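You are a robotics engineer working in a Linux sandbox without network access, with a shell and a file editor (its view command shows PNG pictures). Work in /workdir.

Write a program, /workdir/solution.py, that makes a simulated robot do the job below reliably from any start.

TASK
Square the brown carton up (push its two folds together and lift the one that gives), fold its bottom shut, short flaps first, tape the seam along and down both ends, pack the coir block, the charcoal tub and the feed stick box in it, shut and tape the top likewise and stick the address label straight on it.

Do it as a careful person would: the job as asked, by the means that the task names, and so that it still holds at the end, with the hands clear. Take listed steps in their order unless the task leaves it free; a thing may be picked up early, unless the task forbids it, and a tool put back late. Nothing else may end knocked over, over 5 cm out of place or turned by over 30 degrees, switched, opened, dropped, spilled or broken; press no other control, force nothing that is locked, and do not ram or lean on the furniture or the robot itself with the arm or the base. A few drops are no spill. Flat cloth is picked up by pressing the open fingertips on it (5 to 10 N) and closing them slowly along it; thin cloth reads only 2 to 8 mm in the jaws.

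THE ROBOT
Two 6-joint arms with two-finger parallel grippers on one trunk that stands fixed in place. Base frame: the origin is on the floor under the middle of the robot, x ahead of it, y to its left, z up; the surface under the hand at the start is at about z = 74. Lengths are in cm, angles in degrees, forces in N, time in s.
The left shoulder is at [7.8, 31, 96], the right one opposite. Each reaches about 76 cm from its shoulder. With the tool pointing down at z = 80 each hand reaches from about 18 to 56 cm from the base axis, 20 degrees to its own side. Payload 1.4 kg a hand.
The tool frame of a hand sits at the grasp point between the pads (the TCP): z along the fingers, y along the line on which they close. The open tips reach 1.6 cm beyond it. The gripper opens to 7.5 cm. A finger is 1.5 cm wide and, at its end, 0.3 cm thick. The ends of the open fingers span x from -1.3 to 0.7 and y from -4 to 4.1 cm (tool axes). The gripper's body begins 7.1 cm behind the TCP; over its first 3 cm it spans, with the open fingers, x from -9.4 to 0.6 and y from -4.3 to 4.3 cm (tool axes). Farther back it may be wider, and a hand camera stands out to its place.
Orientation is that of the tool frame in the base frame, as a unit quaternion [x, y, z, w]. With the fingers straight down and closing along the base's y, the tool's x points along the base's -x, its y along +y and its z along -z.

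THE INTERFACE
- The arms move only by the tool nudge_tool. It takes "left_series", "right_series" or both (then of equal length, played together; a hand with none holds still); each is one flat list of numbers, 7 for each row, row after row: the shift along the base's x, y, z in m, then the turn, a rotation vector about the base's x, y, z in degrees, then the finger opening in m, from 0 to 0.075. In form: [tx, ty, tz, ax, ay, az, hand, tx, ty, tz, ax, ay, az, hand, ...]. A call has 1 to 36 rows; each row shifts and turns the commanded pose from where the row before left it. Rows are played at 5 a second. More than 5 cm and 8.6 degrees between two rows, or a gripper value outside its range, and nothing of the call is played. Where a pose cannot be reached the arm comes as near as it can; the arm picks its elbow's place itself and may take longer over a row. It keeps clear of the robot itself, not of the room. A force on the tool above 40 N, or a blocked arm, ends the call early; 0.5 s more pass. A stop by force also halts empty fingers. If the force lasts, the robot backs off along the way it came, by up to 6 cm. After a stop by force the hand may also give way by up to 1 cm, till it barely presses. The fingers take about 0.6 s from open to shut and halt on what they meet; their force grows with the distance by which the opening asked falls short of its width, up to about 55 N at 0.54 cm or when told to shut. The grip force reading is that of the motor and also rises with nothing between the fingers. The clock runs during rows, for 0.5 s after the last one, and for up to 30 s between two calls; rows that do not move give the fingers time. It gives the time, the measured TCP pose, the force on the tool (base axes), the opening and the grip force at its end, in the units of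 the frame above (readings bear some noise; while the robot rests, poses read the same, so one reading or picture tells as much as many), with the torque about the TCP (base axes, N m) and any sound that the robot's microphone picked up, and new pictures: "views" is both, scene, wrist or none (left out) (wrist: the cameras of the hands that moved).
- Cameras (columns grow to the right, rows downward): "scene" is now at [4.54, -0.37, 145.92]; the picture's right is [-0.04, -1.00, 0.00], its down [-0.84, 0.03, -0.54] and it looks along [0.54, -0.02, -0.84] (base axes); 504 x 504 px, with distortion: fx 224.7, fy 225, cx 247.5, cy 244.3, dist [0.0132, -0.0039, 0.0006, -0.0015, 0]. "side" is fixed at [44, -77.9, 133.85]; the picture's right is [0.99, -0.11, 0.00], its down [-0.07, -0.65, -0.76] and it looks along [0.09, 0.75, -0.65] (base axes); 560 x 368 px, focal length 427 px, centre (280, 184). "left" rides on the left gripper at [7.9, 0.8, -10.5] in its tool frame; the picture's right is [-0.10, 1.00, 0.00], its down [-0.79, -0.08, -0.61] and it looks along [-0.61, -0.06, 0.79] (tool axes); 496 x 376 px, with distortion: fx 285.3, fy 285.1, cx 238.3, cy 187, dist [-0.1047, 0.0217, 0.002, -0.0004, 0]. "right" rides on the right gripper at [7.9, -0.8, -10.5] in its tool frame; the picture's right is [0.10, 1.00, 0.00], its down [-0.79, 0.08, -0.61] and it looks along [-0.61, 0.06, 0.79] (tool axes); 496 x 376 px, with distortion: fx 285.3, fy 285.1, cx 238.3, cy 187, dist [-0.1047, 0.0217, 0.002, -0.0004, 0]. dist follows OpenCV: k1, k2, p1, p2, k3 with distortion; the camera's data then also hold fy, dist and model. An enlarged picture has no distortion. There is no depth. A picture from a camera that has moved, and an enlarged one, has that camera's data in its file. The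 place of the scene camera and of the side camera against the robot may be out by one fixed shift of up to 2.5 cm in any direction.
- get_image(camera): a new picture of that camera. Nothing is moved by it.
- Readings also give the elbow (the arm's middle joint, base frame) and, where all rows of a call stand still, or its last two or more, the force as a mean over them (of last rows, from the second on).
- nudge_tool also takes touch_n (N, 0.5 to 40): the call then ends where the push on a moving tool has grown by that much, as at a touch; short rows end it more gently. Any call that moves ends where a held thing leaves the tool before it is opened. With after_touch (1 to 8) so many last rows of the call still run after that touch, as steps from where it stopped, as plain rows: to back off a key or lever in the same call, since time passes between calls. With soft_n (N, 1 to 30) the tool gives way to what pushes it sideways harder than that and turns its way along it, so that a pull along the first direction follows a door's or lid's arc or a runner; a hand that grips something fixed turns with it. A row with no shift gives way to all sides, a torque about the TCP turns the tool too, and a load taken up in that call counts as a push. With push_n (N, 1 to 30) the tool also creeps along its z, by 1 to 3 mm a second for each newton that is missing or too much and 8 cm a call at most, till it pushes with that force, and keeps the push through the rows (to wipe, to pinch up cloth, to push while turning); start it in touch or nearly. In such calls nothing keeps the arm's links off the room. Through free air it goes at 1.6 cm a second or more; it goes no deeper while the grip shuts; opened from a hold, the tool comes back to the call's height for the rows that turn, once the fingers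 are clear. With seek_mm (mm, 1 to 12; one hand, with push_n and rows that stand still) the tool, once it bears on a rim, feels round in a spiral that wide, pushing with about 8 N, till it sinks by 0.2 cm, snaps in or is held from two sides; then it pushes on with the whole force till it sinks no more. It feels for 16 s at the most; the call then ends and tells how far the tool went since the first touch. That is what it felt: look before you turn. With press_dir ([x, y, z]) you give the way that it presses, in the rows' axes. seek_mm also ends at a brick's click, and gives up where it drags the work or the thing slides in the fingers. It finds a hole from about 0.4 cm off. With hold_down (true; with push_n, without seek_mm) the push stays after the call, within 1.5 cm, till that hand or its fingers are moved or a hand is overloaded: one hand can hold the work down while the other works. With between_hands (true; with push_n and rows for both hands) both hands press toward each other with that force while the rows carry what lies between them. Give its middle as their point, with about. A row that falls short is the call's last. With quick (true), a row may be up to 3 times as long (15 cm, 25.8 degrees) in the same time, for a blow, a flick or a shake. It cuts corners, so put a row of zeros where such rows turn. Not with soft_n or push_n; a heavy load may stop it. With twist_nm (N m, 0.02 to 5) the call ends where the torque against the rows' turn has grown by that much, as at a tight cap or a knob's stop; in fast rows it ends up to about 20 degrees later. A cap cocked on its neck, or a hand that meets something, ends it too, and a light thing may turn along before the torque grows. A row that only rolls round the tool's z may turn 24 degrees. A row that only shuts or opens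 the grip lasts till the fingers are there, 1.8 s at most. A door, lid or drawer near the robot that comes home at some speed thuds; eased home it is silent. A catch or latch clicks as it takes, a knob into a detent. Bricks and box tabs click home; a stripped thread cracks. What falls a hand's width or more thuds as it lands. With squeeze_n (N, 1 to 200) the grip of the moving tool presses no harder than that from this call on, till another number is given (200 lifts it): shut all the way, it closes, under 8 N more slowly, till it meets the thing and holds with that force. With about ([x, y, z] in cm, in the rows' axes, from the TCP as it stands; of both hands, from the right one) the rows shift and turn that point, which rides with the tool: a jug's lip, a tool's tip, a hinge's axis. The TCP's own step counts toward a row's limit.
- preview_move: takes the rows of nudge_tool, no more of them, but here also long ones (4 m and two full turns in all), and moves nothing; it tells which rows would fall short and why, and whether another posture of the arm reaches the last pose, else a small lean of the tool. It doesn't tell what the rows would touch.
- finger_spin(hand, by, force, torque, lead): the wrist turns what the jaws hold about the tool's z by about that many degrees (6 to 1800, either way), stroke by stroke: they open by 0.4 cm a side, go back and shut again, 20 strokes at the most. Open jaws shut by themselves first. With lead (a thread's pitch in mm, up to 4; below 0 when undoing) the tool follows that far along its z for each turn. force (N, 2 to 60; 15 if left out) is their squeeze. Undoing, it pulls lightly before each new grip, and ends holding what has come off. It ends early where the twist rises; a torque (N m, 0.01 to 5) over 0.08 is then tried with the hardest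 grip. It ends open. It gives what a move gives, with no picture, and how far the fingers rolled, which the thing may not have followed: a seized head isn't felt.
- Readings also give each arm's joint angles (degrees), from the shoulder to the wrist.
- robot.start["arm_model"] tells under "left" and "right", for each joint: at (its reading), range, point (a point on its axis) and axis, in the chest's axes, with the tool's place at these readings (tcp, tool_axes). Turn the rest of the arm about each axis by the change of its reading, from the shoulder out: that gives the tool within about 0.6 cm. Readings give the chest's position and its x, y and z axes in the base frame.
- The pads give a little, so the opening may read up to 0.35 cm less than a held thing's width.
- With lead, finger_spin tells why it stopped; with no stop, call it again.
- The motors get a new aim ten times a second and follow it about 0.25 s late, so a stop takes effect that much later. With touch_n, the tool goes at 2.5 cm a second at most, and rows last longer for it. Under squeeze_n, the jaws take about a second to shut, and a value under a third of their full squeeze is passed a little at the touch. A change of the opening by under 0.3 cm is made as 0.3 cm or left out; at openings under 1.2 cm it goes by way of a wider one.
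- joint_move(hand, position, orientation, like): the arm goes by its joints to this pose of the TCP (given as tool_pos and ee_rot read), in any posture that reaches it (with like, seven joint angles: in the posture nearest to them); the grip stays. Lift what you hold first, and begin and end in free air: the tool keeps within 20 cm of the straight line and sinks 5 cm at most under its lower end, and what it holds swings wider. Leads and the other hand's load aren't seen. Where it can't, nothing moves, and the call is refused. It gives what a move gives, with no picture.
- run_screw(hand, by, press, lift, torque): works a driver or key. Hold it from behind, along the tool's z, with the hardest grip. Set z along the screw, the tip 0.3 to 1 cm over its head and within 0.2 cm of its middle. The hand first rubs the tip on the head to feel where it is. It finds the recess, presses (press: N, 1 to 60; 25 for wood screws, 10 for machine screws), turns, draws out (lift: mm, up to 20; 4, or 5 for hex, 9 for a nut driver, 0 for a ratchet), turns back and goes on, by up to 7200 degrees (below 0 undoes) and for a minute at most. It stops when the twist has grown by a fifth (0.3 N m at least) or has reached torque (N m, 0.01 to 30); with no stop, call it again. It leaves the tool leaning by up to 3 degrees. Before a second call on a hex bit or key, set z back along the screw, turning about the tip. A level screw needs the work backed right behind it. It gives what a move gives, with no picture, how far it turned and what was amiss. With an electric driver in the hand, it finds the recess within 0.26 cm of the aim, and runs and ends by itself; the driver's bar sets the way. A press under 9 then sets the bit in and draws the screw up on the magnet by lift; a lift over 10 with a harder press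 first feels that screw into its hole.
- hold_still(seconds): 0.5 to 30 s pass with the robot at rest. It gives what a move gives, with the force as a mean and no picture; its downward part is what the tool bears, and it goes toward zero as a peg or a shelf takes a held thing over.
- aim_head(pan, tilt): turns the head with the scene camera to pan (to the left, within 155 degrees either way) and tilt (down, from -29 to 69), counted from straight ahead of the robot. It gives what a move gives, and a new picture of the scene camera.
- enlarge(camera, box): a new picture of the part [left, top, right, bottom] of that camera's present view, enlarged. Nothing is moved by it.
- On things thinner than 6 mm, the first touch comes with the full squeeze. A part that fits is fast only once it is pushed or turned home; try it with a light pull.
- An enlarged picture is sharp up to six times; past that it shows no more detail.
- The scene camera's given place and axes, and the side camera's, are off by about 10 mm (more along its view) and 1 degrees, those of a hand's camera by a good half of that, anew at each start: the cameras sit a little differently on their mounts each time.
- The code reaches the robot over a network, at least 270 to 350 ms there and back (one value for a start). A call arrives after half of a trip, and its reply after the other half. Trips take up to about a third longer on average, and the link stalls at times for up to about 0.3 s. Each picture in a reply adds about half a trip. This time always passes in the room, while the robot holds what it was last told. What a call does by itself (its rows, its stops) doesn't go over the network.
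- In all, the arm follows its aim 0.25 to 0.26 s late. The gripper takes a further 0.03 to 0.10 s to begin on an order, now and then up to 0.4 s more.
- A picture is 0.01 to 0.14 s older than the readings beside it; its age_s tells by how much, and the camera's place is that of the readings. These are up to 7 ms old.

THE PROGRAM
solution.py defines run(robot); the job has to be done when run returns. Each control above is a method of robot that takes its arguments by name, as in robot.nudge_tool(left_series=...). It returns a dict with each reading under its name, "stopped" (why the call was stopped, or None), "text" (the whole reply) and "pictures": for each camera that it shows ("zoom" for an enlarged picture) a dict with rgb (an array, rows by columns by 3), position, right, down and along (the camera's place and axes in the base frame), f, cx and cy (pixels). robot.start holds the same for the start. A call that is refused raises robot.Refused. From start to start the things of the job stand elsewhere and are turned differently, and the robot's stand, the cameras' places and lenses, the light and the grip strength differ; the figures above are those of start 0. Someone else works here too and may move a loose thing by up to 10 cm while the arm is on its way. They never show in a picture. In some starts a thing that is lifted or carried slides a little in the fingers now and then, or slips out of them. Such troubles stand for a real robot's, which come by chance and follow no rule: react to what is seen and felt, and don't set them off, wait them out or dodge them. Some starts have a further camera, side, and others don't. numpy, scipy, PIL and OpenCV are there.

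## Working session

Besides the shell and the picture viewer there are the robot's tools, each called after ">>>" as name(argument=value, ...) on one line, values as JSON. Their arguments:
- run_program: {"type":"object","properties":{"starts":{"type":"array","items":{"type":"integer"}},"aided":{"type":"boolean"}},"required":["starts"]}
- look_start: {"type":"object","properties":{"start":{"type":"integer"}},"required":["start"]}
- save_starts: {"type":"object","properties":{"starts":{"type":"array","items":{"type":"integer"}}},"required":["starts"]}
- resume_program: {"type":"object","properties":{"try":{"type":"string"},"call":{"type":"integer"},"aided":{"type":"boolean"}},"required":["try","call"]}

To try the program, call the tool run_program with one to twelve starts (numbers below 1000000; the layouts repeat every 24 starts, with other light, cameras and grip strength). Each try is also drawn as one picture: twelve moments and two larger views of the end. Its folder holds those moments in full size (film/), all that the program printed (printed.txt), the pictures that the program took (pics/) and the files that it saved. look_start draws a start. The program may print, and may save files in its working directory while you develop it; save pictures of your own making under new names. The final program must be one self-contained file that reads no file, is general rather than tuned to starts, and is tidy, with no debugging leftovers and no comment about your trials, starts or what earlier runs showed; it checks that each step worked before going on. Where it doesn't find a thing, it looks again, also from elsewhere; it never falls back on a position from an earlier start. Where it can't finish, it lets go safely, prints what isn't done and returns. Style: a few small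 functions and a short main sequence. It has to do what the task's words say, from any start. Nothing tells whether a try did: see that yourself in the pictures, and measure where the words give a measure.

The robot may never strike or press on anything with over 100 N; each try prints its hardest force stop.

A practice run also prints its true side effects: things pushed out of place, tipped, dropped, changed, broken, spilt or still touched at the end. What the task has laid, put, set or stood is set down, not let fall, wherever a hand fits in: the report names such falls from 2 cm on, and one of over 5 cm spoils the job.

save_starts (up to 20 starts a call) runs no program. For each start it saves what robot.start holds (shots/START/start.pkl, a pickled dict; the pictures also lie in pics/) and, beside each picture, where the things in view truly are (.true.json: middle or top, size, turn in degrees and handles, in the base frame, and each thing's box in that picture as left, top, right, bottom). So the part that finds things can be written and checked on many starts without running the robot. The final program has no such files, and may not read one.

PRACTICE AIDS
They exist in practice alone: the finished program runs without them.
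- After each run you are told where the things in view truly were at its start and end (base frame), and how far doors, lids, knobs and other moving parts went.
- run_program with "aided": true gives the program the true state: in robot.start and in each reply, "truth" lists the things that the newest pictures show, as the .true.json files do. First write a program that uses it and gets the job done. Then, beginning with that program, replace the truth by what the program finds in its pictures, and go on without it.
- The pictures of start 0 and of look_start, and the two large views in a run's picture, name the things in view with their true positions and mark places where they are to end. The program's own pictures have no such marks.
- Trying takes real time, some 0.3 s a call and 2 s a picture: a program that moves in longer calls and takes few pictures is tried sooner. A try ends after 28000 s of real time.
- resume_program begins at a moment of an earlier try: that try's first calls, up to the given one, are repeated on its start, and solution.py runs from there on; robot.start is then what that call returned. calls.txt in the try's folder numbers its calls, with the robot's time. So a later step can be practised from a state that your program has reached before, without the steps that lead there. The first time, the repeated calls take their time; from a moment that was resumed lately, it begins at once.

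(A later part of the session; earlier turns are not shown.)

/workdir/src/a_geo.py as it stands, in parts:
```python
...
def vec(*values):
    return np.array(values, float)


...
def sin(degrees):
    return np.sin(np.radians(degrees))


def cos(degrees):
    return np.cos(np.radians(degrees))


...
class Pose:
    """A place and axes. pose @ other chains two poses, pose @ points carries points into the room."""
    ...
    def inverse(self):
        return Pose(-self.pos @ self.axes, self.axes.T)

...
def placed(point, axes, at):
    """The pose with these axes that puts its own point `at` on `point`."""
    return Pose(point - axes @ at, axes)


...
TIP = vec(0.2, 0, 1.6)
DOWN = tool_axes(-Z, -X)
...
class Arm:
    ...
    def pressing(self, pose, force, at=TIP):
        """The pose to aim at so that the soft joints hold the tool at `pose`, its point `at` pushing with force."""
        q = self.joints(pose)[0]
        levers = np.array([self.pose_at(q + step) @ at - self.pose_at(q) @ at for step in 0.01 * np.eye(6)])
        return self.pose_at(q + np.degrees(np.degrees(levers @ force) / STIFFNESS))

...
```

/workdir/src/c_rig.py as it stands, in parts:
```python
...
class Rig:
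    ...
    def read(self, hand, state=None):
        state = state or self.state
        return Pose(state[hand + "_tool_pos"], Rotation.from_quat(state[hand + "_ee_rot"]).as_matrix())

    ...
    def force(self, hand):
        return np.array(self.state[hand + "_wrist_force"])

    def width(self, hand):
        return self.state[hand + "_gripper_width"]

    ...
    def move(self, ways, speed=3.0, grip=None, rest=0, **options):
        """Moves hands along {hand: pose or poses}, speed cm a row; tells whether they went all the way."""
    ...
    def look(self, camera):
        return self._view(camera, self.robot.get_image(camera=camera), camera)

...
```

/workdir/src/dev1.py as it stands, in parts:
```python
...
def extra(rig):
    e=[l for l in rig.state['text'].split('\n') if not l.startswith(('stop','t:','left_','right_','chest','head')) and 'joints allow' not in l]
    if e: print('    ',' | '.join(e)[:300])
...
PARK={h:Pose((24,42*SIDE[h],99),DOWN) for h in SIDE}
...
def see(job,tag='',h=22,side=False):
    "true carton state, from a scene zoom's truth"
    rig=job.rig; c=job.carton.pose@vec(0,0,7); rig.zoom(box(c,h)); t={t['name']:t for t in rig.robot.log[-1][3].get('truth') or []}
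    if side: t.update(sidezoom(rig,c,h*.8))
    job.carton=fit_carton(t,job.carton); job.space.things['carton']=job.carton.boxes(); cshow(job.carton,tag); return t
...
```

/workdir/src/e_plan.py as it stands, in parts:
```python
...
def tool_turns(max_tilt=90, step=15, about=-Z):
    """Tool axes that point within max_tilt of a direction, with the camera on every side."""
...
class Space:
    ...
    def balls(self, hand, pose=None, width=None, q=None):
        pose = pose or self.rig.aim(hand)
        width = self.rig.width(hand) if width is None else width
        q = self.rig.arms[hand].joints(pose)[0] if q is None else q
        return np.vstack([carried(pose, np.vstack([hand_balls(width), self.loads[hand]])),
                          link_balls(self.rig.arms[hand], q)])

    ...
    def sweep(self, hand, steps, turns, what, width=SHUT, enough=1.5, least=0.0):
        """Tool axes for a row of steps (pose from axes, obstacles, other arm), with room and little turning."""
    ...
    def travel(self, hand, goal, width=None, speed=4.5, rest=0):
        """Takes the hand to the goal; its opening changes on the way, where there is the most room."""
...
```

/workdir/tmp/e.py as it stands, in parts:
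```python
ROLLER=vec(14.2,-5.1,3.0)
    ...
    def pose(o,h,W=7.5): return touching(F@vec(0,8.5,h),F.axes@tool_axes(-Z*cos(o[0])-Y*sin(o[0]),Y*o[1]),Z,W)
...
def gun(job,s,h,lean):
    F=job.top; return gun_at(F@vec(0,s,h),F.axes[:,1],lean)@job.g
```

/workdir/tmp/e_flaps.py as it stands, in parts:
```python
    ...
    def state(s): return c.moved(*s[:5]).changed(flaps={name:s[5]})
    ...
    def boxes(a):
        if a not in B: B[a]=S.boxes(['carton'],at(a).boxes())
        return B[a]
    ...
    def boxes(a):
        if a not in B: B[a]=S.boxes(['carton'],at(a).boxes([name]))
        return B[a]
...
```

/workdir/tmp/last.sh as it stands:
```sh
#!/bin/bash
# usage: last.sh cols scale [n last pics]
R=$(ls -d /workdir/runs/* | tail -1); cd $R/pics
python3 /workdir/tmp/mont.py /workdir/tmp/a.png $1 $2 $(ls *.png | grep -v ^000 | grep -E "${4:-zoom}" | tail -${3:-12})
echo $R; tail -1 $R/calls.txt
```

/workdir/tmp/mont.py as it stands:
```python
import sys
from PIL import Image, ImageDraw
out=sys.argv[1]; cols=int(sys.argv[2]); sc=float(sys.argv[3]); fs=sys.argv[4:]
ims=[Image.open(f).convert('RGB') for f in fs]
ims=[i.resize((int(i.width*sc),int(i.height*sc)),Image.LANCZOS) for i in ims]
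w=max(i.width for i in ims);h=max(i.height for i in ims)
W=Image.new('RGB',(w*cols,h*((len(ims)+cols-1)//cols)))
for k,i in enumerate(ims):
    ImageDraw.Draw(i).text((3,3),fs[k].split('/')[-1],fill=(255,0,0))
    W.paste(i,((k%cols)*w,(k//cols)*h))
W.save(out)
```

>>> resume_program(try="047_start0", call=153, aided=true)

```text
start 0: the program ran to its end; ended at 425 s after 24 calls; force stops 0; side effects: swap carton back bottom is still touched; swap carton front bottom is still touched; swap gun is still touched; picture: runs/048_start0/film.png
truly, at the start (base frame, cm): coir block middle [48.6, 3.6, 75.8], turned 7.0 degrees; brown carton inside top [40.8, -13.5, 81.8], turned -93.0 degrees; charcoal tub middle [68.4, -2.0, 76.8], turned -6.0 degrees; feed stick box middle [50.8, 15.9, 75.5], turned -97.0 degrees; address label middle [62.9, 12.0, 81.5], turned -83.0 degrees; brown carton back bottom flap middle [35.5, -28.2, 75.1], turned to 0.0 degrees (shut 90.0, open 0.0); brown carton front bottom flap middle [36.3, -13.2, 74.2], turned to 0.0 degrees (shut 90.0, open 0.0); brown carton right bottom flap middle [35.7, -31.7, 74.4], turned to -0.0 degrees (shut 90.0, open 0.0); brown carton left bottom flap middle [36.9, -9.7, 74.8], turned to 0.0 degrees (shut 90.0, open 0.0); brown carton back wall middle [44.4, -28.7, 75.1], turned to 178.0 degrees (shut 90.0, open 0.0); brown carton right wall middle [44.1, -32.2, 74.4], turned to 2.0 degrees (shut 90.0, open 0.0); brown carton left wall middle [45.4, -10.2, 74.8], turned to 2.0 degrees (shut 90.0, open 0.0); brown carton back top flap middle [53.2, -29.2, 75.1], turned to 0.0 degrees (shut 90.0, open 0.0); brown carton front top flap middle [54.1, -14.2, 74.2], turned to 0.0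 degrees (shut 90.0, open 0.0); brown carton left top flap middle [53.9, -10.7, 74.8], turned to 0.0 degrees (shut 90.0, open 0.0); green tape gun middle [46.9, -49.0, 76.9], turned 5.0 degrees
truly, at the end (base frame, cm): brown carton middle [30.6, -14.8, 86.6], turned -81.0 degrees; coir block middle [48.8, 4.1, 75.8], turned 3.0 degrees; brown carton inside top [38.2, -13.6, 91.1], turned -81.0 degrees; charcoal tub middle [68.4, -2.0, 76.8], turned -6.0 degrees; feed stick box middle [50.8, 15.9, 75.5], turned -97.0 degrees; address label middle [62.9, 12.0, 81.5], turned -83.0 degrees; brown carton left bottom flap middle [37.0, -6.4, 91.3], turned to 90.0 degrees (shut 90.0, open 0.0); brown carton left wall middle [36.5, -2.7, 86.6], turned to 88.8 degrees (shut 90.0, open 0.0); green tape gun middle [41.0, -39.2, 98.8], turned 106.0 degrees; brown carton front bottom flap middle [34.4, -14.2, 92.0], turned to 86.3 degrees (shut 90.0, open 0.0); brown carton back bottom flap middle [42.1, -13.2, 91.7], turned to 90.3 degrees (shut 90.0, open 0.0); brown carton back wall middle [45.8, -12.6, 86.6], turned to 91.2 degrees (shut 90.0, open 0.0); brown carton left top flap middle [36.5, -2.7, 78.1], turned to 0.0 degrees (shut 90.0, open 0.0); brown carton right bottom flap middle [39.4, -21.0, 91.3], turned to 90.0 degrees (shut 90.0, open 0.0); brown carton front top flap middle [30.5, -14.8, 77.8], turned to -1.2 degrees (shut 90.0, open 0.0); brown carton back top flap middle [45.7, -12.7, 77.8], turned to 2.6 degrees (shut 90.0, open 0.0)
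truly, parts that move: brown carton back bottom flap turns from 90 (shut) to 0 (open) degrees: 0 at the start, -6.4 to 90.3 on the way, 90.3 at the end; brown carton front bottom flap turns from 90 (shut) to 0 (open) degrees: 0 at the start, -1.5 to 86.3 on the way, 86.3 at the end; brown carton right bottom flap turns from 90 (shut) to 0 (open) degrees: -0 at the start, -0 to 90 on the way, 90 at the end; brown carton left bottom flap turns from 90 (shut) to 0 (open) degrees: 0 at the start, 0 to 90 on the way, 90 at the end; brown carton back wall turns from 90 (shut) to 0 (open) degrees: 178 at the start, 88.5 to 178 on the way, 91.2 at the end; brown carton right wall turns from 90 (shut) to 0 (open) degrees: 2 at the start, 2 to 91.5 on the way, 88.6 at the end; brown carton left wall turns from 90 (shut) to 0 (open) degrees: 2 at the start, 2 to 91.5 on the way, 88.8 at the end; brown carton back top flap turns from 90 (shut) to 0 (open) degrees: 0 at the start, 0 to 2.6 on the way, 2.6 at the end
  gun [46.9, -49.0, 76.9] 5.0 0
w 2.18
turned r t383 pos [ 48.99 -56.78  78.94] lag [-0.18 -0.5  -0.16] [-1.1  0.3 -0.1] F [-9.2  5.  -3. ] w 2.18 
put r t385 pos [ 49.38 -56.35  76.9 ] lag [ 0.21 -0.07  0.1 ] [ 0.4 -0.8  0. ] F [-5.5  2.6 -0.9] w 2.18 
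  gun [50.3, -50.9, 76.9] 62.0 0
-- gunturn done, call 163, t 388
w 2.18
lifted roller [ 61.26 -41.34  79.6 ] cmd [ 61.47 -40.76  81.  ] F [ 1.  0. -5.] T [-0.28, 0.06, 0.0] w 2.18 
    carton [ 30.3  -14.85  86.59] u [ 0.  0. -1.] v [-0.16  0.99  0.  ] ang 88.6 bb=39 fb=36 lb=87 rb=87 bt=1 err 0.11
ready roller [ 39.4  -30.02  86.93] cmd [ 40.74 -30.57  88.02] F [ 3. -2. -3.] T [0.01, 0.0, -0.04] w 2.18 
    carton [ 30.3  -14.81  86.59] u [-0. -0. -1.] v [-0.16  0.99 -0.  ] ang 88.6 bb=39 fb=36 lb=87 rb=87 bt=1 err 0.12
-- gunpick done, call 172, t 411
    carton [ 30.3  -14.81  86.59] u [-0. -0. -1.] v [-0.16  0.99 -0.  ] ang 88.6 bb=39 fb=36 lb=87 rb=87 bt=1 err 0.12
[ 38.03 -13.76  91.98]
(35, 1) [np.float64(2.582261083410919), np.float64(0.649128016285078)]
hold l tip [-1.03  9.09 -1.11] cmd [-2.01 12.64 -3.77] F [-2.  3. 26.] 
   held carton [ 30.5  -14.78  86.56] u [-0. -0. -1.] v [-0.16  0.99 -0.  ] ang 88.8 bb=90 fb=86 lb=90 rb=90 bt=3 ft=-1 err 0.20
-- hold done, call 177, t 424
```

```bash
cd /workdir && ./tmp/last.sh 3 1.0 5 zoom
```

```text
/workdir/runs/048_start0
177 424.5 s enlarge
```

View /workdir/tmp/a.png

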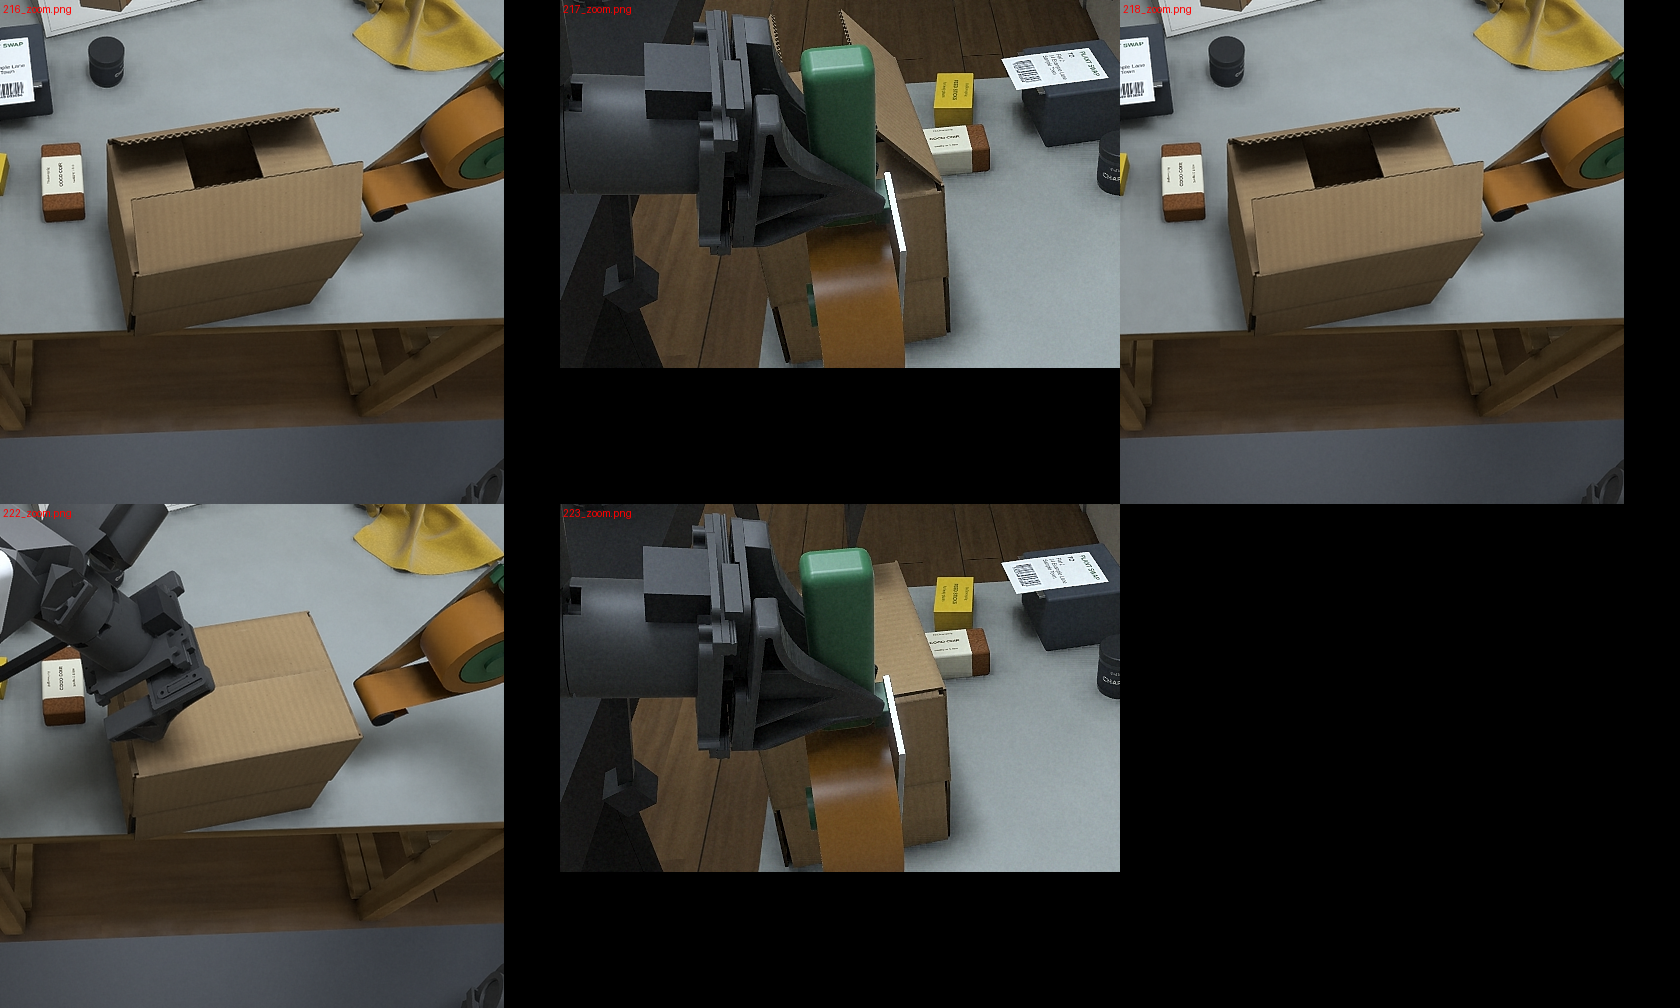

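```bash
cd /workdir
cat >> tmp/e.py <<'E'
COM=vec(2.5,0,2.7)
def gunf(job,s,h,lean,fs=0,fz=0,x=0):
    F=job.top; R=job.rig.arms['right']; gi=job.g.inverse()
    return R.pressing(R.pressing(gun(job,s,h,lean)+F.axes[:,0]*x,Z*4.5,gi@COM),F.axes@vec(0,fs,fz),gi@ROLLER)
def gs(job,tag):
    rig=job.rig; F=job.top; g=F.inverse()@rig.pose('right')@job.g.inverse()
    print(tag,'roller',g@ROLLER,'lean %.0f'%np.degrees(np.arctan2(-g.axes[1,0],-g.axes[2,0])),'axis',g.axes[:,2],'F',(rig.force('right')@F.axes).round(0),'w',rig.width('right'),(rig.state['stopped'] or '')[:50]); extra(rig)
def gm(job,tag,*pts,speed=.8,rest=2,**k):
    job.rig.move({'right':[gunf(job,*p) for p in pts]},speed=speed,rest=rest,**k); gs(job,tag)
def edge(s0,a,lean,f,sg=1):
    "roller round an edge; a from 0 (wall) to 90 (top)"
    return (s0-sg*1.2*cos(a),1.2*sin(a),lean,sg*f*cos(a),-f*sin(a))
def first(job):
    gm(job,'near',(-14,-5.5,-25)); gm(job,'wall',(-12.5,-5.5,-25,5)); see(job)
    gm(job,'up',(-12.5,-3,-25,5)); gm(job,'up',(-12.5,0,-20,5)); see(job)
    gm(job,'edge',*[edge(-11.3,a,-20+a/6,5+a/18) for a in(30,60,90)]); see(job)
    gm(job,'top',(-8,1.2,0,0,-10)); gm(job,'top',(-4,1.2,0,0,-10)); gm(job,'top',(0,1.2,0,0,-10)); see(job,side=True)
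E
./m first 048 hold +v | cut -c1-250 | grep -v "carton \[\|     F"
```

```text
near roller [  0.95 -14.52  -4.42] lean -24 axis [-1.   -0.01 -0.04] F [ 0. -0. -4.] w 0.0 
     
wall roller [-0.73 -8.99 -3.46] lean -31 axis [-1.   -0.06 -0.01] F [ 0. -0. -4.] w 0.0 
     
up roller [-0.72 -8.99 -0.92] lean -31 axis [-1.   -0.06 -0.01] F [ 0. -0. -4.] w 0.0 
     
up roller [-0.47 -8.92  2.03] lean -26 axis [-1.   -0.06 -0.01] F [ 0. -0. -4.] w 0.0 
     
edge roller [ -2.46 -11.69  -1.34] lean -4 axis [-1.   -0.01  0.09] F [ 0. -0. -4.] w 0.0 
     
top roller [-3.05 -8.85 -1.75] lean 2 axis [-0.99 -0.    0.11] F [ 0. -0. -4.] w 0.0 
     
top roller [-3.13 -5.61 -1.89] lean 4 axis [-0.99 -0.    0.12] F [ 0. -0. -4.] w 0.0 
     
top roller [-3.02 -2.29 -1.9 ] lean 5 axis [-0.99 -0.    0.11] F [ 0. -0. -4.] w 0.0 
     
-- first done, call 190, t 436

resume 048_start0 call 177
```

>>> resume_program(try="048_start0", call=177, aided=true)

```text
start 0: the program ran to its end; ended at 447 s after 13 calls; force stops 0; side effects: swap carton back bottom is still touched; swap carton front bottom is still touched; swap gun is still touched; picture: runs/049_start0/film.png
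truly, at the start (base frame, cm): coir block middle [48.6, 3.6, 75.8], turned 7.0 degrees; brown carton inside top [40.8, -13.5, 81.8], turned -93.0 degrees; charcoal tub middle [68.4, -2.0, 76.8], turned -6.0 degrees; feed stick box middle [50.8, 15.9, 75.5], turned -97.0 degrees; address label middle [62.9, 12.0, 81.5], turned -83.0 degrees; brown carton back bottom flap middle [35.5, -28.2, 75.1], turned to 0.0 degrees (shut 90.0, open 0.0); brown carton front bottom flap middle [36.3, -13.2, 74.2], turned to 0.0 degrees (shut 90.0, open 0.0); brown carton right bottom flap middle [35.7, -31.7, 74.4], turned to -0.0 degrees (shut 90.0, open 0.0); brown carton left bottom flap middle [36.9, -9.7, 74.8], turned to 0.0 degrees (shut 90.0, open 0.0); brown carton back wall middle [44.4, -28.7, 75.1], turned to 178.0 degrees (shut 90.0, open 0.0); brown carton right wall middle [44.1, -32.2, 74.4], turned to 2.0 degrees (shut 90.0, open 0.0); brown carton left wall middle [45.4, -10.2, 74.8], turned to 2.0 degrees (shut 90.0, open 0.0); brown carton back top flap middle [53.2, -29.2, 75.1], turned to 0.0 degrees (shut 90.0, open 0.0); brown carton front top flap middle [54.1, -14.2, 74.2], turned to 0.0 degrees (shut 90.0, open 0.0); brown carton left top flap middle [53.9, -10.7, 74.8], turned to 0.0 degrees (shut 90.0, open 0.0); green tape gun middle [46.9, -49.0, 76.9], turned 5.0 degrees
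truly, at the end (base frame, cm): brown carton middle [31.0, -14.7, 86.6], turned -81.0 degrees; coir block middle [48.8, 4.1, 75.8], turned 3.0 degrees; brown carton inside top [38.6, -13.5, 91.1], turned -81.0 degrees; charcoal tub middle [68.4, -2.0, 76.8], turned -6.0 degrees; feed stick box middle [50.8, 15.9, 75.5], turned -97.0 degrees; address label middle [62.9, 12.0, 81.5], turned -83.0 degrees; brown carton left bottom flap middle [37.4, -6.4, 91.3], turned to 90.3 degrees (shut 90.0, open 0.0); green tape gun middle [38.6, -20.0, 107.4], turned -55.0 degrees; brown carton left wall middle [36.9, -2.6, 86.6], turned to 88.8 degrees (shut 90.0, open 0.0); brown carton front bottom flap middle [34.8, -14.1, 91.7], turned to 90.3 degrees (shut 90.0, open 0.0); brown carton back bottom flap middle [42.5, -13.2, 91.7], turned to 90.3 degrees (shut 90.0, open 0.0); brown carton back wall middle [46.2, -12.6, 86.6], turned to 91.2 degrees (shut 90.0, open 0.0); brown carton left top flap middle [36.9, -2.6, 78.1], turned to 0.0 degrees (shut 90.0, open 0.0); brown carton right bottom flap middle [39.8, -20.9, 91.3], turned to 90.3 degrees (shut 90.0, open 0.0); brown carton front top flap middle [30.7, -14.7, 77.8], turned to -3.9 degrees (shut 90.0, open 0.0); brown carton back top flap middle [45.9, -12.6, 77.8], turned to 5.3 degrees (shut 90.0, open 0.0)
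truly, parts that move: brown carton back bottom flap turns from 90 (shut) to 0 (open) degrees: 0 at the start, 0 to 90.3 on the way, 90.3 at the end; brown carton front bottom flap turns from 90 (shut) to 0 (open) degrees: 0 at the start, 0 to 90.3 on the way, 90.3 at the end; brown carton right bottom flap turns from 90 (shut) to 0 (open) degrees: -0 at the start, -0 to 90.3 on the way, 90.3 at the end; brown carton left bottom flap turns from 90 (shut) to 0 (open) degrees: 0 at the start, 0 to 90.3 on the way, 90.3 at the end; brown carton back wall turns from 90 (shut) to 0 (open) degrees: 178 at the start, 91.2 to 178 on the way, 91.2 at the end; brown carton right wall turns from 90 (shut) to 0 (open) degrees: 2 at the start, 2 to 88.8 on the way, 88.8 at the end; brown carton left wall turns from 90 (shut) to 0 (open) degrees: 2 at the start, 2 to 88.8 on the way, 88.8 at the end; brown carton back top flap turns from 90 (shut) to 0 (open) degrees: 0 at the start, 0 to 5.3 on the way, 5.3 at the end
near roller [ -0.16 -14.13  -5.22] lean -25 axis [-1.  0.  0.] F [ 0.  1. -2.] w 2.19 
wall roller [  0.08 -11.84  -5.23] lean -26 axis [-1.  0.  0.] F [ 1. -7. -4.] w 2.19 
     heard: rip
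    carton [ 30.53 -14.77  86.55] u [-0.  0. -1.] v [-0.16  0.99  0.  ] ang 88.8 bb=90 fb=88 lb=90 rb=90 bt=3 ft=-1 err 0.18
up roller [ -0.03 -11.87  -2.87] lean -26 axis [-1.  0.  0.] F [ 1. -4. -6.] w 2.19 
     heard: rip
up roller [-1.12 -8.92  0.87] lean -27 axis [-1.   -0.04  0.03] F [ 0. -0. -5.] w 2.19 
     heard: rip
    carton [ 30.62 -14.73  86.57] u [-0. -0. -1.] v [-0.16  0.99 -0.  ] ang 88.8 bb=90 fb=89 lb=90 rb=90 bt=3 ft=-2 err 0.17
edge roller [-1.33 -9.29  0.26] lean -9 axis [-1.   -0.03  0.05] F [-0.  0.  6.] w 2.18 
    carton [ 30.83 -14.71  86.56] u [-0.  0. -1.] v [-0.16  0.99  0.  ] ang 88.8 bb=90 fb=90 lb=90 rb=90 bt=5 ft=-4 err 0.18
top roller [-0.57 -8.35  0.25] lean 1 axis [-1.    0.    0.02] F [-1. -2.  5.] w 2.19 
     heard: rip
top roller [-0.41 -5.22  0.24] lean 2 axis [-1.    0.    0.02] F [ 0. -2.  6.] w 2.19 
     heard: rip
top roller [-0.53 -1.58  0.24] lean 3 axis [-1.    0.01  0.02] F [-0. -2.  5.] w 2.19 
     heard: rip
    carton [ 30.89 -14.69  86.56] u [-0.  0. -1.] v [-0.16  0.99  0.  ] ang 88.8 bb=90 fb=90 lb=90 rb=90 bt=5 ft=-4 err 0.20
-- first done, call 190, t 446
```

```bash
cd /workdir && ./tmp/last.sh 3 1.0 5 zoom
```

```text
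/workdir/runs/049_start0
190 446.9 s enlarge
```

View /workdir/tmp/a.png

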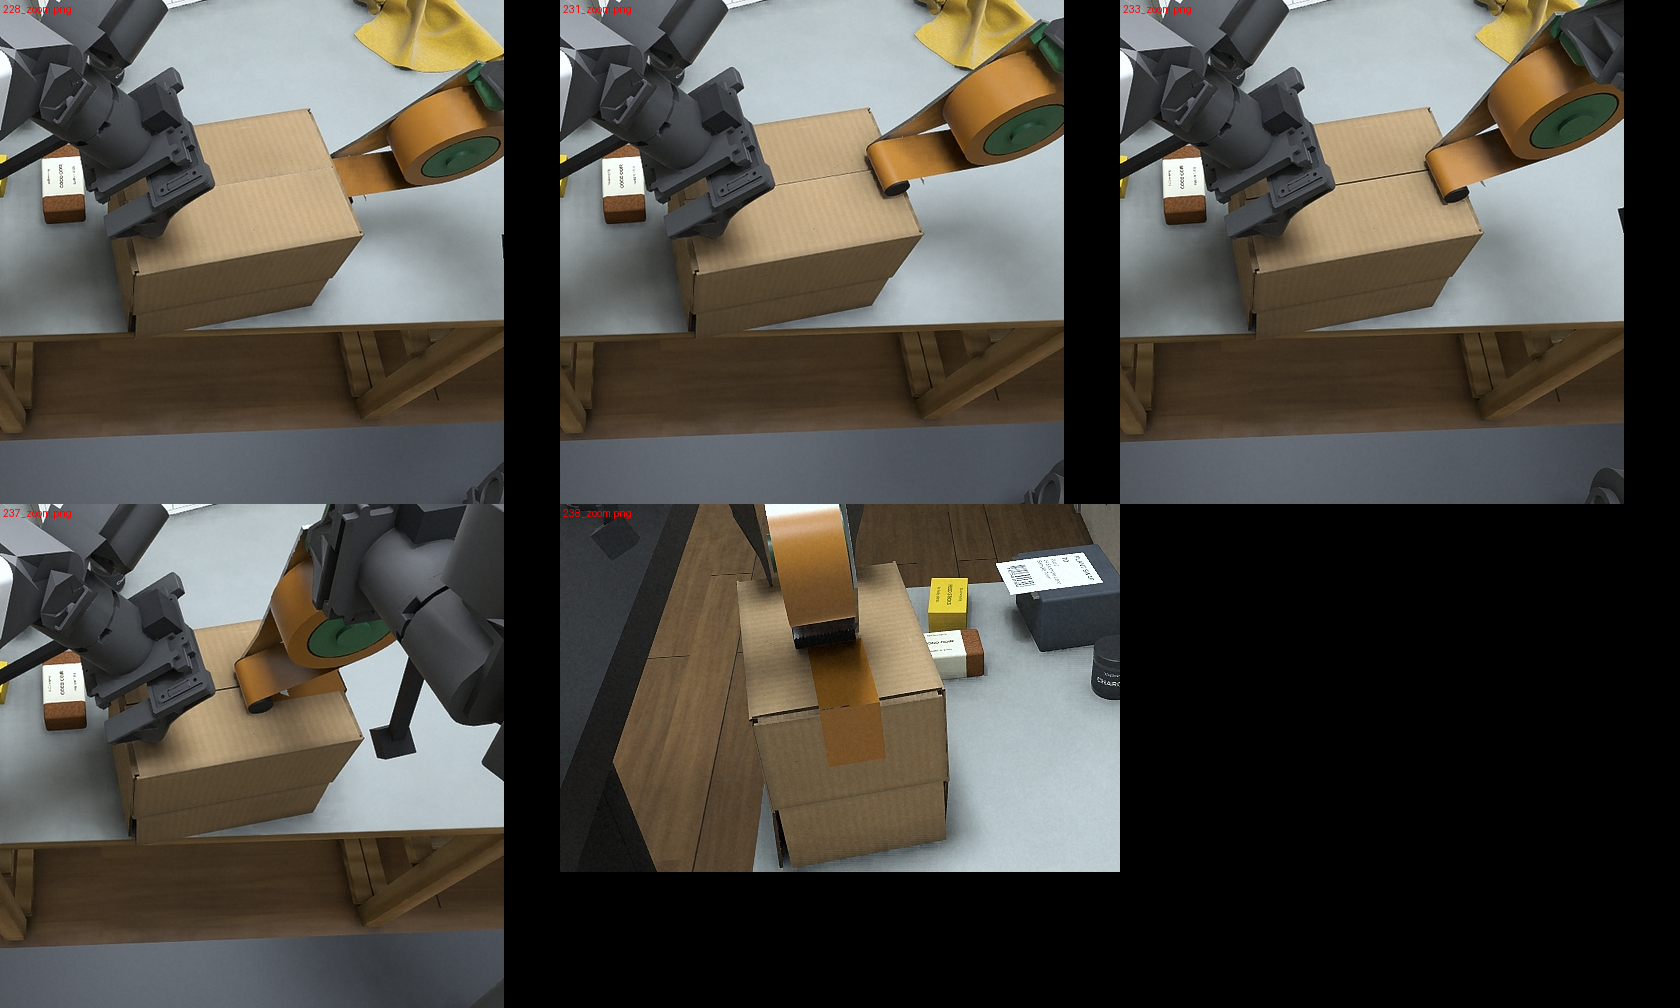

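```bash
cd /workdir
cat >> tmp/e.py <<'E'
ROLLER=vec(13.3,-5.0,3.0)
def second(job):
    rig,S=job.rig,job.space; F=job.top; L=rig.arms['left']
    rig.move({'left':[L.pressing(job.hold,-Z*8),job.hold+Z*1,job.hold+Z*3]},speed=1,rest=1); see(job,'let go')
    rig.move({'left':job.hold+Z*6+F.axes[:,1]*12}); travel(rig,'left',PARK['left'])
    gm(job,'top',(5,1.2,10,1,-10)); gm(job,'top',(10,1.2,30,1,-8)); see(job)
    gm(job,'edge',*[edge(11.3,a,55-a/4,2+a/18,-1) for a in(90,60,30,0)],speed=.5); see(job)
    gm(job,'down',(12.5,-2.5,55,-2,-1),speed=.5); see(job)
    gm(job,'down',(12.5,-5,55,-2,-1),speed=.5); see(job); rig.look('left')
    for lean in(45,35,25): gm(job,'cut',(12.5,-5,lean,-2,0),speed=.5); see(job)
E
./m second 049 first +v | cut -c1-250 | grep -v "carton \[\|     F\|^ *$"
```

```text
top roller [-1.7   4.04 -0.74] lean 13 axis [-1.   -0.01  0.07] F [-0. -2.  5.] w 0.0 
top roller [-0.04 11.52  0.37] lean 27 axis [-1.   -0.02  0.01] F [-0. -2.  5.] w 0.0 
edge roller [-0.57 10.4   1.96] lean 60 axis [-1.    0.04 -0.  ] F [-0. -2.  5.] w 0.0 
down roller [-0.48 10.74 -0.95] lean 59 axis [-1.    0.03 -0.  ] F [-0. -2.  5.] w 0.0 
down roller [-0.48 10.74 -3.46] lean 59 axis [-1.    0.03 -0.  ] F [-0. -2.  5.] w 0.0 
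cut roller [-0.41 10.16 -3.31] lean 50 axis [-1.    0.03 -0.  ] F [-0. -2.  5.] w 0.0 
cut roller [-0.22 10.09 -3.63] lean 40 axis [-1.    0.03 -0.01] F [-0. -2.  5.] w 0.0 
cut roller [ 0.04 10.22 -3.94] lean 29 axis [-1.    0.03 -0.01] F [-0. -2.  5.] w 0.0 
-- second done, call 210, t 473
resume 049_start0 call 190
```

>>> resume_program(try="049_start0", call=190, aided=true)

```text
start 0: the program ran to its end; ended at 488 s after 20 calls; force stops 0; side effects: swap gun is still touched; picture: runs/050_start0/film.png
truly, at the start (base frame, cm): coir block middle [48.6, 3.6, 75.8], turned 7.0 degrees; brown carton inside top [40.8, -13.5, 81.8], turned -93.0 degrees; charcoal tub middle [68.4, -2.0, 76.8], turned -6.0 degrees; feed stick box middle [50.8, 15.9, 75.5], turned -97.0 degrees; address label middle [62.9, 12.0, 81.5], turned -83.0 degrees; brown carton back bottom flap middle [35.5, -28.2, 75.1], turned to 0.0 degrees (shut 90.0, open 0.0); brown carton front bottom flap middle [36.3, -13.2, 74.2], turned to 0.0 degrees (shut 90.0, open 0.0); brown carton right bottom flap middle [35.7, -31.7, 74.4], turned to -0.0 degrees (shut 90.0, open 0.0); brown carton left bottom flap middle [36.9, -9.7, 74.8], turned to 0.0 degrees (shut 90.0, open 0.0); brown carton back wall middle [44.4, -28.7, 75.1], turned to 178.0 degrees (shut 90.0, open 0.0); brown carton right wall middle [44.1, -32.2, 74.4], turned to 2.0 degrees (shut 90.0, open 0.0); brown carton left wall middle [45.4, -10.2, 74.8], turned to 2.0 degrees (shut 90.0, open 0.0); brown carton back top flap middle [53.2, -29.2, 75.1], turned to 0.0 degrees (shut 90.0, open 0.0); brown carton front top flap middle [54.1, -14.2, 74.2], turned to 0.0 degrees (shut 90.0, open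 0.0); brown carton left top flap middle [53.9, -10.7, 74.8], turned to 0.0 degrees (shut 90.0, open 0.0); green tape gun middle [46.9, -49.0, 76.9], turned 5.0 degrees
truly, at the end (base frame, cm): brown carton middle [30.5, -14.8, 86.6], turned -81.0 degrees; coir block middle [48.8, 4.1, 75.8], turned 3.0 degrees; charcoal tub middle [68.4, -2.0, 76.8], turned -6.0 degrees; feed stick box middle [50.8, 15.9, 75.5], turned -97.0 degrees; address label middle [62.9, 12.0, 81.5], turned -83.0 degrees; green tape gun middle [35.6, -4.4, 106.1], turned -84.0 degrees; brown carton left bottom flap middle [36.8, -6.5, 91.3], turned to 90.0 degrees (shut 90.0, open 0.0); brown carton left wall middle [36.3, -2.7, 86.6], turned to 88.7 degrees (shut 90.0, open 0.0); brown carton front bottom flap middle [34.2, -14.2, 91.7], turned to 90.4 degrees (shut 90.0, open 0.0); brown carton back bottom flap middle [41.9, -13.3, 91.7], turned to 90.3 degrees (shut 90.0, open 0.0); brown carton back wall middle [45.7, -12.7, 86.6], turned to 91.3 degrees (shut 90.0, open 0.0); brown carton right bottom flap middle [39.3, -21.0, 91.3], turned to 90.1 degrees (shut 90.0, open 0.0); brown carton left top flap middle [36.3, -2.7, 78.2], turned to 0.0 degrees (shut 90.0, open 0.0); brown carton right wall middle [39.8, -24.8, 86.6], turned to 88.7 degrees (shut 90.0, open 0.0); brown carton front top flap middle [30.5, -14.8, 77.8], turned to 0.1 degrees (shut 90.0, open 0.0); brown carton back top flap middle [45.6, -12.7, 77.8], turned to 1.3 degrees (shut 90.0, open 0.0)
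truly, parts that move: brown carton back bottom flap turns from 90 (shut) to 0 (open) degrees: 0 at the start, 0 to 90.3 on the way, 90.3 at the end; brown carton front bottom flap turns from 90 (shut) to 0 (open) degrees: 0 at the start, 0 to 90.4 on the way, 90.4 at the end; brown carton right bottom flap turns from 90 (shut) to 0 (open) degrees: -0 at the start, -0 to 90.3 on the way, 90.1 at the end; brown carton left bottom flap turns from 90 (shut) to 0 (open) degrees: 0 at the start, 0 to 90.3 on the way, 90 at the end; brown carton back wall turns from 90 (shut) to 0 (open) degrees: 178 at the start, 91.2 to 178 on the way, 91.3 at the end; brown carton right wall turns from 90 (shut) to 0 (open) degrees: 2 at the start, 2 to 88.8 on the way, 88.7 at the end; brown carton left wall turns from 90 (shut) to 0 (open) degrees: 2 at the start, 2 to 88.8 on the way, 88.7 at the end; brown carton back top flap turns from 90 (shut) to 0 (open) degrees: 0 at the start, 0 to 5.3 on the way, 1.3 at the end
   let go carton [ 30.65 -14.73  86.56] u [ 0. -0. -1.] v [-0.16  0.99 -0.  ] ang 88.8 bb=90 fb=90 lb=90 rb=90 bt=4 ft=-2 err 0.20
top roller [0.36 5.16 1.14] lean 9 axis [-1.    0.01 -0.01] F [-0. -2.  7.] w 2.18 
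     heard: rip, rip
top roller [-0.04 10.18  1.19] lean 29 axis [-1.  0. -0.] F [-2. -3.  4.] w 2.18 
     heard: rip, rip
    carton [ 30.04 -14.06  86.95] u [ 0.02 -0.05 -1.  ] v [-0.16  0.99 -0.06] ang 88.7 bb=90 fb=90 lb=90 rb=90 bt=1 ft=-2 err 0.19
edge roller [-0.24 10.73  1.25] lean 59 axis [-1.    0.02  0.  ] F [-1. -3. -3.] w 2.18 
     heard: rip
    carton [ 30.31 -14.8   86.57] u [-0.  0. -1.] v [-0.16  0.99  0.  ] ang 88.7 bb=90 fb=90 lb=90 rb=90 bt=1 err 0.18
down roller [-0.87  8.53  1.  ] lean 66 axis [-1.    0.04  0.02] F [0. 3. 4.] w 2.18 
     heard: rip
    carton [ 30.31 -14.8   86.57] u [-0.  0. -1.] v [-0.16  0.99  0.  ] ang 88.7 bb=90 fb=90 lb=90 rb=90 bt=1 err 0.18
down roller [-1.28  7.25  0.6 ] lean 72 axis [-1.    0.05  0.03] F [1. 1. 9.] w 2.19 
     heard: rip
    carton [ 30.31 -14.8   86.57] u [-0.  0. -1.] v [-0.16  0.99  0.  ] ang 88.7 bb=90 fb=90 lb=90 rb=90 bt=1 err 0.18
cut roller [-1.63  5.67  0.64] lean 64 axis [-1.    0.06  0.03] F [1. 2. 8.] w 2.19 
     heard: rip
    carton [ 30.28 -14.79  86.56] u [ 0.  0. -1.] v [-0.16  0.99  0.  ] ang 88.7 bb=90 fb=90 lb=90 rb=90 bt=1 ft=1 err 0.14
cut roller [-1.47  4.41  0.35] lean 55 axis [-1.    0.06  0.01] F [ 0.  4. 12.] w 2.23 
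    carton [ 30.28 -14.79  86.56] u [ 0.  0. -1.] v [-0.16  0.99  0.  ] ang 88.7 bb=90 fb=90 lb=90 rb=90 bt=1 ft=1 err 0.14
cut roller [-0.68  3.91 -0.13] lean 44 axis [-1.    0.06 -0.02] F [-1.  3. 18.] w 2.33 
    carton [ 30.34 -14.81  86.57] u [-0.  0. -1.] v [-0.16  0.99  0.  ] ang 88.7 bb=90 fb=90 lb=90 rb=90 bt=1 err 0.19
-- second done, call 210, t 487
```

```bash
cd /workdir
python3 - <<'E'
s=open('tmp/e.py').read()
s=s[:s.index("def second(job)")]
s+='''def second(job):
    rig,S=job.rig,job.space; F=job.top; L=rig.arms['left']
    rig.move({'left':[L.pressing(job.hold,-Z*8),job.hold+Z*1,job.hold+Z*3]},speed=1,rest=1); see(job,'let go')
    back=lambda ax,gap=0:placed(F@vec(0,11.4+gap,-6.5),ax,TIP)
    right=S.balls('right',gun(job,14,-2,20))
    ax=S.sweep('left',[(back,S.boxes(),right)],tool_turns(36,12,-F.axes[:,1]),'back')[0][0]; print(ax[:,2],ax[:,0])
    S.travel('left',back(ax,2),width=0); rig.move({'left':back(ax)},speed=1)
    gm(job,'top',(5,1.2,5,2,-10)); gm(job,'top',(10,1.2,10,2,-7)); see(job)
    gm(job,'over',(12,1.1,15,2,-3),(13.3,.5,15,2,-1),(13.5,-1,20,1,-1.5),speed=.5); see(job)
    gm(job,'in',(12.5,-1.2,25,-1,-2),speed=.5); see(job); rig.look('left')
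    rig.move({'left':back(ax,8)}); travel(rig,'left',Pose((24,48,99),DOWN))
def down(job):
    rig=job.rig
    gm(job,'lean',(12.5,-1.2,55,-1.5,-1),speed=.7); see(job)
    gm(job,'down',(12.5,-5,55,-1.5,-2),speed=.5); see(job)
def cut(job):
    for lean in(45,35,25,15): gm(job,'cut',(12.5,-5,lean,-1.5,-1),speed=.5); see(job)
    gm(job,'off',(16,-2,15,0,0),speed=.5); see(job)
'''
open('tmp/e.py','w').write(s)
E
./m second,down,cut 049 first +v | cut -c1-250 | grep -v "carton \[\|     F\|^ *$"
```

```text
[-0.26 -0.97  0.  ] [-0.92  0.24  0.31]
   DRY: limit left [ -20.   65.  110.  -91.   85. -112.] -3
top roller [-1.93  4.53 -0.94] lean 7 axis [-1.   -0.03  0.07] F [-0. -2.  5.] w 0.0 
top roller [-0.49 10.92  0.6 ] lean 9 axis [-1.   -0.02  0.02] F [-0. -2.  5.] w 0.0 
over roller [ 0.53 14.6  -0.25] lean 18 axis [-1.   -0.   -0.02] F [-0. -2.  5.] w 0.0 
in roller [ 0.05 11.33 -0.61] lean 27 axis [-1.    0.02 -0.01] F [-0. -2.  5.] w 0.0 
   DRY: limit left [ -19.   65.  110.  -93.   86. -113.] -5
   DRY: limit left [ -9.  77.  69. 132.  82.  86.] -44
-- second done, call 207, t 480
lean roller [-0.38 11.07  0.18] lean 58 axis [-1.    0.03 -0.  ] F [-0. -2.  5.] w 0.0 
down roller [-0.29 11.41 -4.03] lean 57 axis [-1.    0.02 -0.  ] F [-0. -2.  5.] w 0.0 
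-- down done, call 211, t 485
cut roller [-0.26 10.85 -3.77] lean 48 axis [-1.    0.03 -0.  ] F [-0. -2.  5.] w 0.0 
cut roller [-0.12 10.75 -3.97] lean 38 axis [-1.    0.03 -0.01] F [-0. -2.  5.] w 0.0 
cut roller [ 0.05 10.78 -4.19] lean 28 axis [-1.    0.02 -0.01] F [-0. -2.  5.] w 0.0 
cut roller [ 0.27 10.95 -4.35] lean 18 axis [-1.    0.02 -0.01] F [-0. -2.  5.] w 0.0 
off roller [ 0.64 16.24 -0.91] lean 14 axis [-1.    0.01 -0.03] F [-0. -2.  5.] w 0.0 
-- cut done, call 221, t 495
resume 049_start0 call 190
```

>>> resume_program(try="049_start0", call=190, aided=true)

```text
start 0: the program ran to its end; ended at 519 s after 31 calls; force stops 0; side effects: swap gun is still touched; picture: runs/051_start0/film.png
truly, at the start (base frame, cm): coir block middle [48.6, 3.6, 75.8], turned 7.0 degrees; brown carton inside top [40.8, -13.5, 81.8], turned -93.0 degrees; charcoal tub middle [68.4, -2.0, 76.8], turned -6.0 degrees; feed stick box middle [50.8, 15.9, 75.5], turned -97.0 degrees; address label middle [62.9, 12.0, 81.5], turned -83.0 degrees; brown carton back bottom flap middle [35.5, -28.2, 75.1], turned to 0.0 degrees (shut 90.0, open 0.0); brown carton front bottom flap middle [36.3, -13.2, 74.2], turned to 0.0 degrees (shut 90.0, open 0.0); brown carton right bottom flap middle [35.7, -31.7, 74.4], turned to -0.0 degrees (shut 90.0, open 0.0); brown carton left bottom flap middle [36.9, -9.7, 74.8], turned to 0.0 degrees (shut 90.0, open 0.0); brown carton back wall middle [44.4, -28.7, 75.1], turned to 178.0 degrees (shut 90.0, open 0.0); brown carton right wall middle [44.1, -32.2, 74.4], turned to 2.0 degrees (shut 90.0, open 0.0); brown carton left wall middle [45.4, -10.2, 74.8], turned to 2.0 degrees (shut 90.0, open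 0.0); brown carton back top flap middle [53.2, -29.2, 75.1], turned to 0.0 degrees (shut 90.0, open 0.0); brown carton front top flap middle [54.1, -14.2, 74.2], turned to 0.0 degrees (shut 90.0, open 0.0); brown carton left top flap middle [53.9, -10.7, 74.8], turned to 0.0 degrees (shut 90.0, open 0.0); green tape gun middle [46.9, -49.0, 76.9], turned 5.0 degrees
truly, at the end (base frame, cm): brown carton middle [31.0, -18.6, 86.6], turned -77.0 degrees; coir block middle [48.8, 4.1, 75.8], turned 3.0 degrees; brown carton inside top [38.4, -16.9, 91.1], turned -77.0 degrees; charcoal tub middle [68.4, -2.0, 76.8], turned -6.0 degrees; feed stick box middle [50.8, 15.9, 75.5], turned -97.0 degrees; address label middle [62.9, 12.0, 81.5], turned -83.0 degrees; green tape gun middle [35.6, 0.6, 104.6], turned -72.0 degrees; brown carton left bottom flap middle [36.8, -9.9, 91.3], turned to 90.0 degrees (shut 90.0, open 0.0); brown carton left wall middle [36.1, -6.1, 86.6], turned to 88.7 degrees (shut 90.0, open 0.0); brown carton back bottom flap middle [42.3, -16.4, 91.7], turned to 90.3 degrees (shut 90.0, open 0.0); brown carton front bottom flap middle [34.7, -17.7, 91.7], turned to 90.3 degrees (shut 90.0, open 0.0); brown carton back wall middle [46.0, -15.5, 86.6], turned to 91.3 degrees (shut 90.0, open 0.0); brown carton left top flap middle [36.1, -6.1, 78.2], turned to 0.0 degrees (shut 90.0, open 0.0); brown carton right bottom flap middle [40.2, -24.2, 91.3], turned to 90.1 degrees (shut 90.0, open 0.0); brown carton back top flap middle [45.9, -15.5, 77.8], turned to 1.4 degrees (shut 90.0, open 0.0); brown carton front top flap middle [30.9, -18.6, 77.8], turned to -0.2 degrees (shut 90.0, open 0.0)
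truly, parts that move: brown carton back bottom flap turns from 90 (shut) to 0 (open) degrees: 0 at the start, 0 to 90.3 on the way, 90.3 at the end; brown carton front bottom flap turns from 90 (shut) to 0 (open) degrees: 0 at the start, 0 to 90.4 on the way, 90.3 at the end; brown carton right bottom flap turns from 90 (shut) to 0 (open) degrees: -0 at the start, -0 to 90.3 on the way, 90.1 at the end; brown carton left bottom flap turns from 90 (shut) to 0 (open) degrees: 0 at the start, 0 to 90.3 on the way, 90 at the end; brown carton back wall turns from 90 (shut) to 0 (open) degrees: 178 at the start, 91.2 to 178 on the way, 91.3 at the end; brown carton right wall turns from 90 (shut) to 0 (open) degrees: 2 at the start, 2 to 88.8 on the way, 88.7 at the end; brown carton left wall turns from 90 (shut) to 0 (open) degrees: 2 at the start, 2 to 88.8 on the way, 88.7 at the end; brown carton back top flap turns from 90 (shut) to 0 (open) degrees: 0 at the start, 0 to 5.3 on the way, 1.4 at the end
.24  0.31]
top roller [0.14 6.1  1.15] lean 3 axis [-1.   -0.01 -0.01] F [-0.  0.  8.] w 2.18 
     heard: rip, rip
top roller [-1.06 10.9  -0.23] lean 9 axis [-1.   -0.03  0.04] F [ 0.  0. -3.] w 2.18 
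     heard: rip
    carton [ 30.51 -16.89  86.59] u [-0. -0. -1.] v [-0.2   0.98  0.  ] ang 88.7 bb=90 fb=90 lb=90 rb=90 bt=5 err 0.15
over roller [-0.11 14.48 -1.16] lean 18 axis [-1.   -0.02  0.01] F [-1. -3. -5.] w 2.18 
    carton [ 30.51 -16.97  86.59] u [-0.  0. -1.] v [-0.2   0.98  0.  ] ang 88.7 bb=90 fb=90 lb=90 rb=90 bt=5 err 0.15
in roller [-0.32 11.49 -1.47] lean 27 axis [-1.    0.    0.01] F [-0. -0. -4.] w 2.18 
    carton [ 30.51 -16.97  86.59] u [-0.  0. -1.] v [-0.2   0.98  0.  ] ang 88.7 bb=90 fb=90 lb=90 rb=90 bt=5 err 0.15
  !! call 206 ['left hand out of reach, approached as far as the arm can: row 2 (row 2: joint 4 at its end (1 is at the shoulder); short by 2.6 cm and 1.0 degrees)'] [[19.3, 63.1, 0.0, 113.1, -86.1, 5.1, 106.4]]
-- second done, call 207, t 495
lean roller [-0.15 11.84 -1.19] lean 56 axis [-1.    0.01  0.  ] F [-1. -3. -4.] w 2.18 
    carton [ 30.53 -16.97  86.56] u [-0.  0. -1.] v [-0.2   0.98  0.  ] ang 88.7 bb=90 fb=90 lb=90 rb=90 bt=1 err 0.15
down roller [-0.18 12.06 -5.02] lean 55 axis [-1.    0.01  0.  ] F [-1. -1. -3.] w 2.18 
    carton [ 30.53 -16.97  86.56] u [-0.  0. -1.] v [-0.2   0.98  0.  ] ang 88.7 bb=90 fb=90 lb=90 rb=90 bt=1 err 0.15
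-- down done, call 211, t 502
cut roller [-0.29 11.56 -4.86] lean 47 axis [-1.    0.02  0.01] F [-1. -1. -4.] w 2.18 
    carton [ 30.53 -16.97  86.56] u [-0.  0. -1.] v [-0.2   0.98  0.  ] ang 88.7 bb=90 fb=90 lb=90 rb=90 bt=1 err 0.15
cut roller [-0.3  11.31 -4.96] lean 37 axis [-1.    0.01  0.01] F [ 1.  2. -4.] w 2.18 
    carton [ 30.53 -16.97  86.56] u [-0.  0. -1.] v [-0.2   0.98  0.  ] ang 88.7 bb=90 fb=90 lb=90 rb=90 bt=1 err 0.15
cut roller [-0.38 11.29 -4.96] lean 27 axis [-1.    0.01  0.01] F [ 1.  2. -4.] w 2.18 
    carton [ 30.58 -17.19  86.56] u [-0.  0. -1.] v [-0.2   0.98  0.  ] ang 88.7 bb=90 fb=90 lb=90 rb=90 bt=1 err 0.20
cut roller [-0.4  11.28 -5.07] lean 17 axis [-1.    0.01  0.01] F [ 1.  3. -3.] w 2.18 
    carton [ 30.85 -18.58  86.57] u [-0.  0. -1.] v [-0.22  0.98  0.  ] ang 88.7 bb=90 fb=90 lb=90 rb=90 bt=1 err 0.16
off roller [-0.11 16.03 -1.99] lean 15 axis [-1.  0.  0.] F [-1. -2. -5.] w 2.18 
    carton [ 30.85 -18.58  86.57] u [-0.  0. -1.] v [-0.22  0.98  0.  ] ang 88.7 bb=90 fb=90 lb=90 rb=90 bt=1 err 0.16
-- cut done, call 221, t 519
```

```bash
cd /workdir && ls runs/051_start0/pics | grep png | tr '\n' ' '; ./tmp/last.sh 4 0.8 12 'zoom|left'
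```

```text
240_zoom.png 242_zoom.png 251_zoom.png 253_zoom.png 255_zoom.png 256_left.png 261_zoom.png 263_zoom.png 265_zoom.png 267_zoom.png 269_zoom.png 271_zoom.png 273_zoom.png /workdir/runs/051_start0
221 518.9 s enlarge
```

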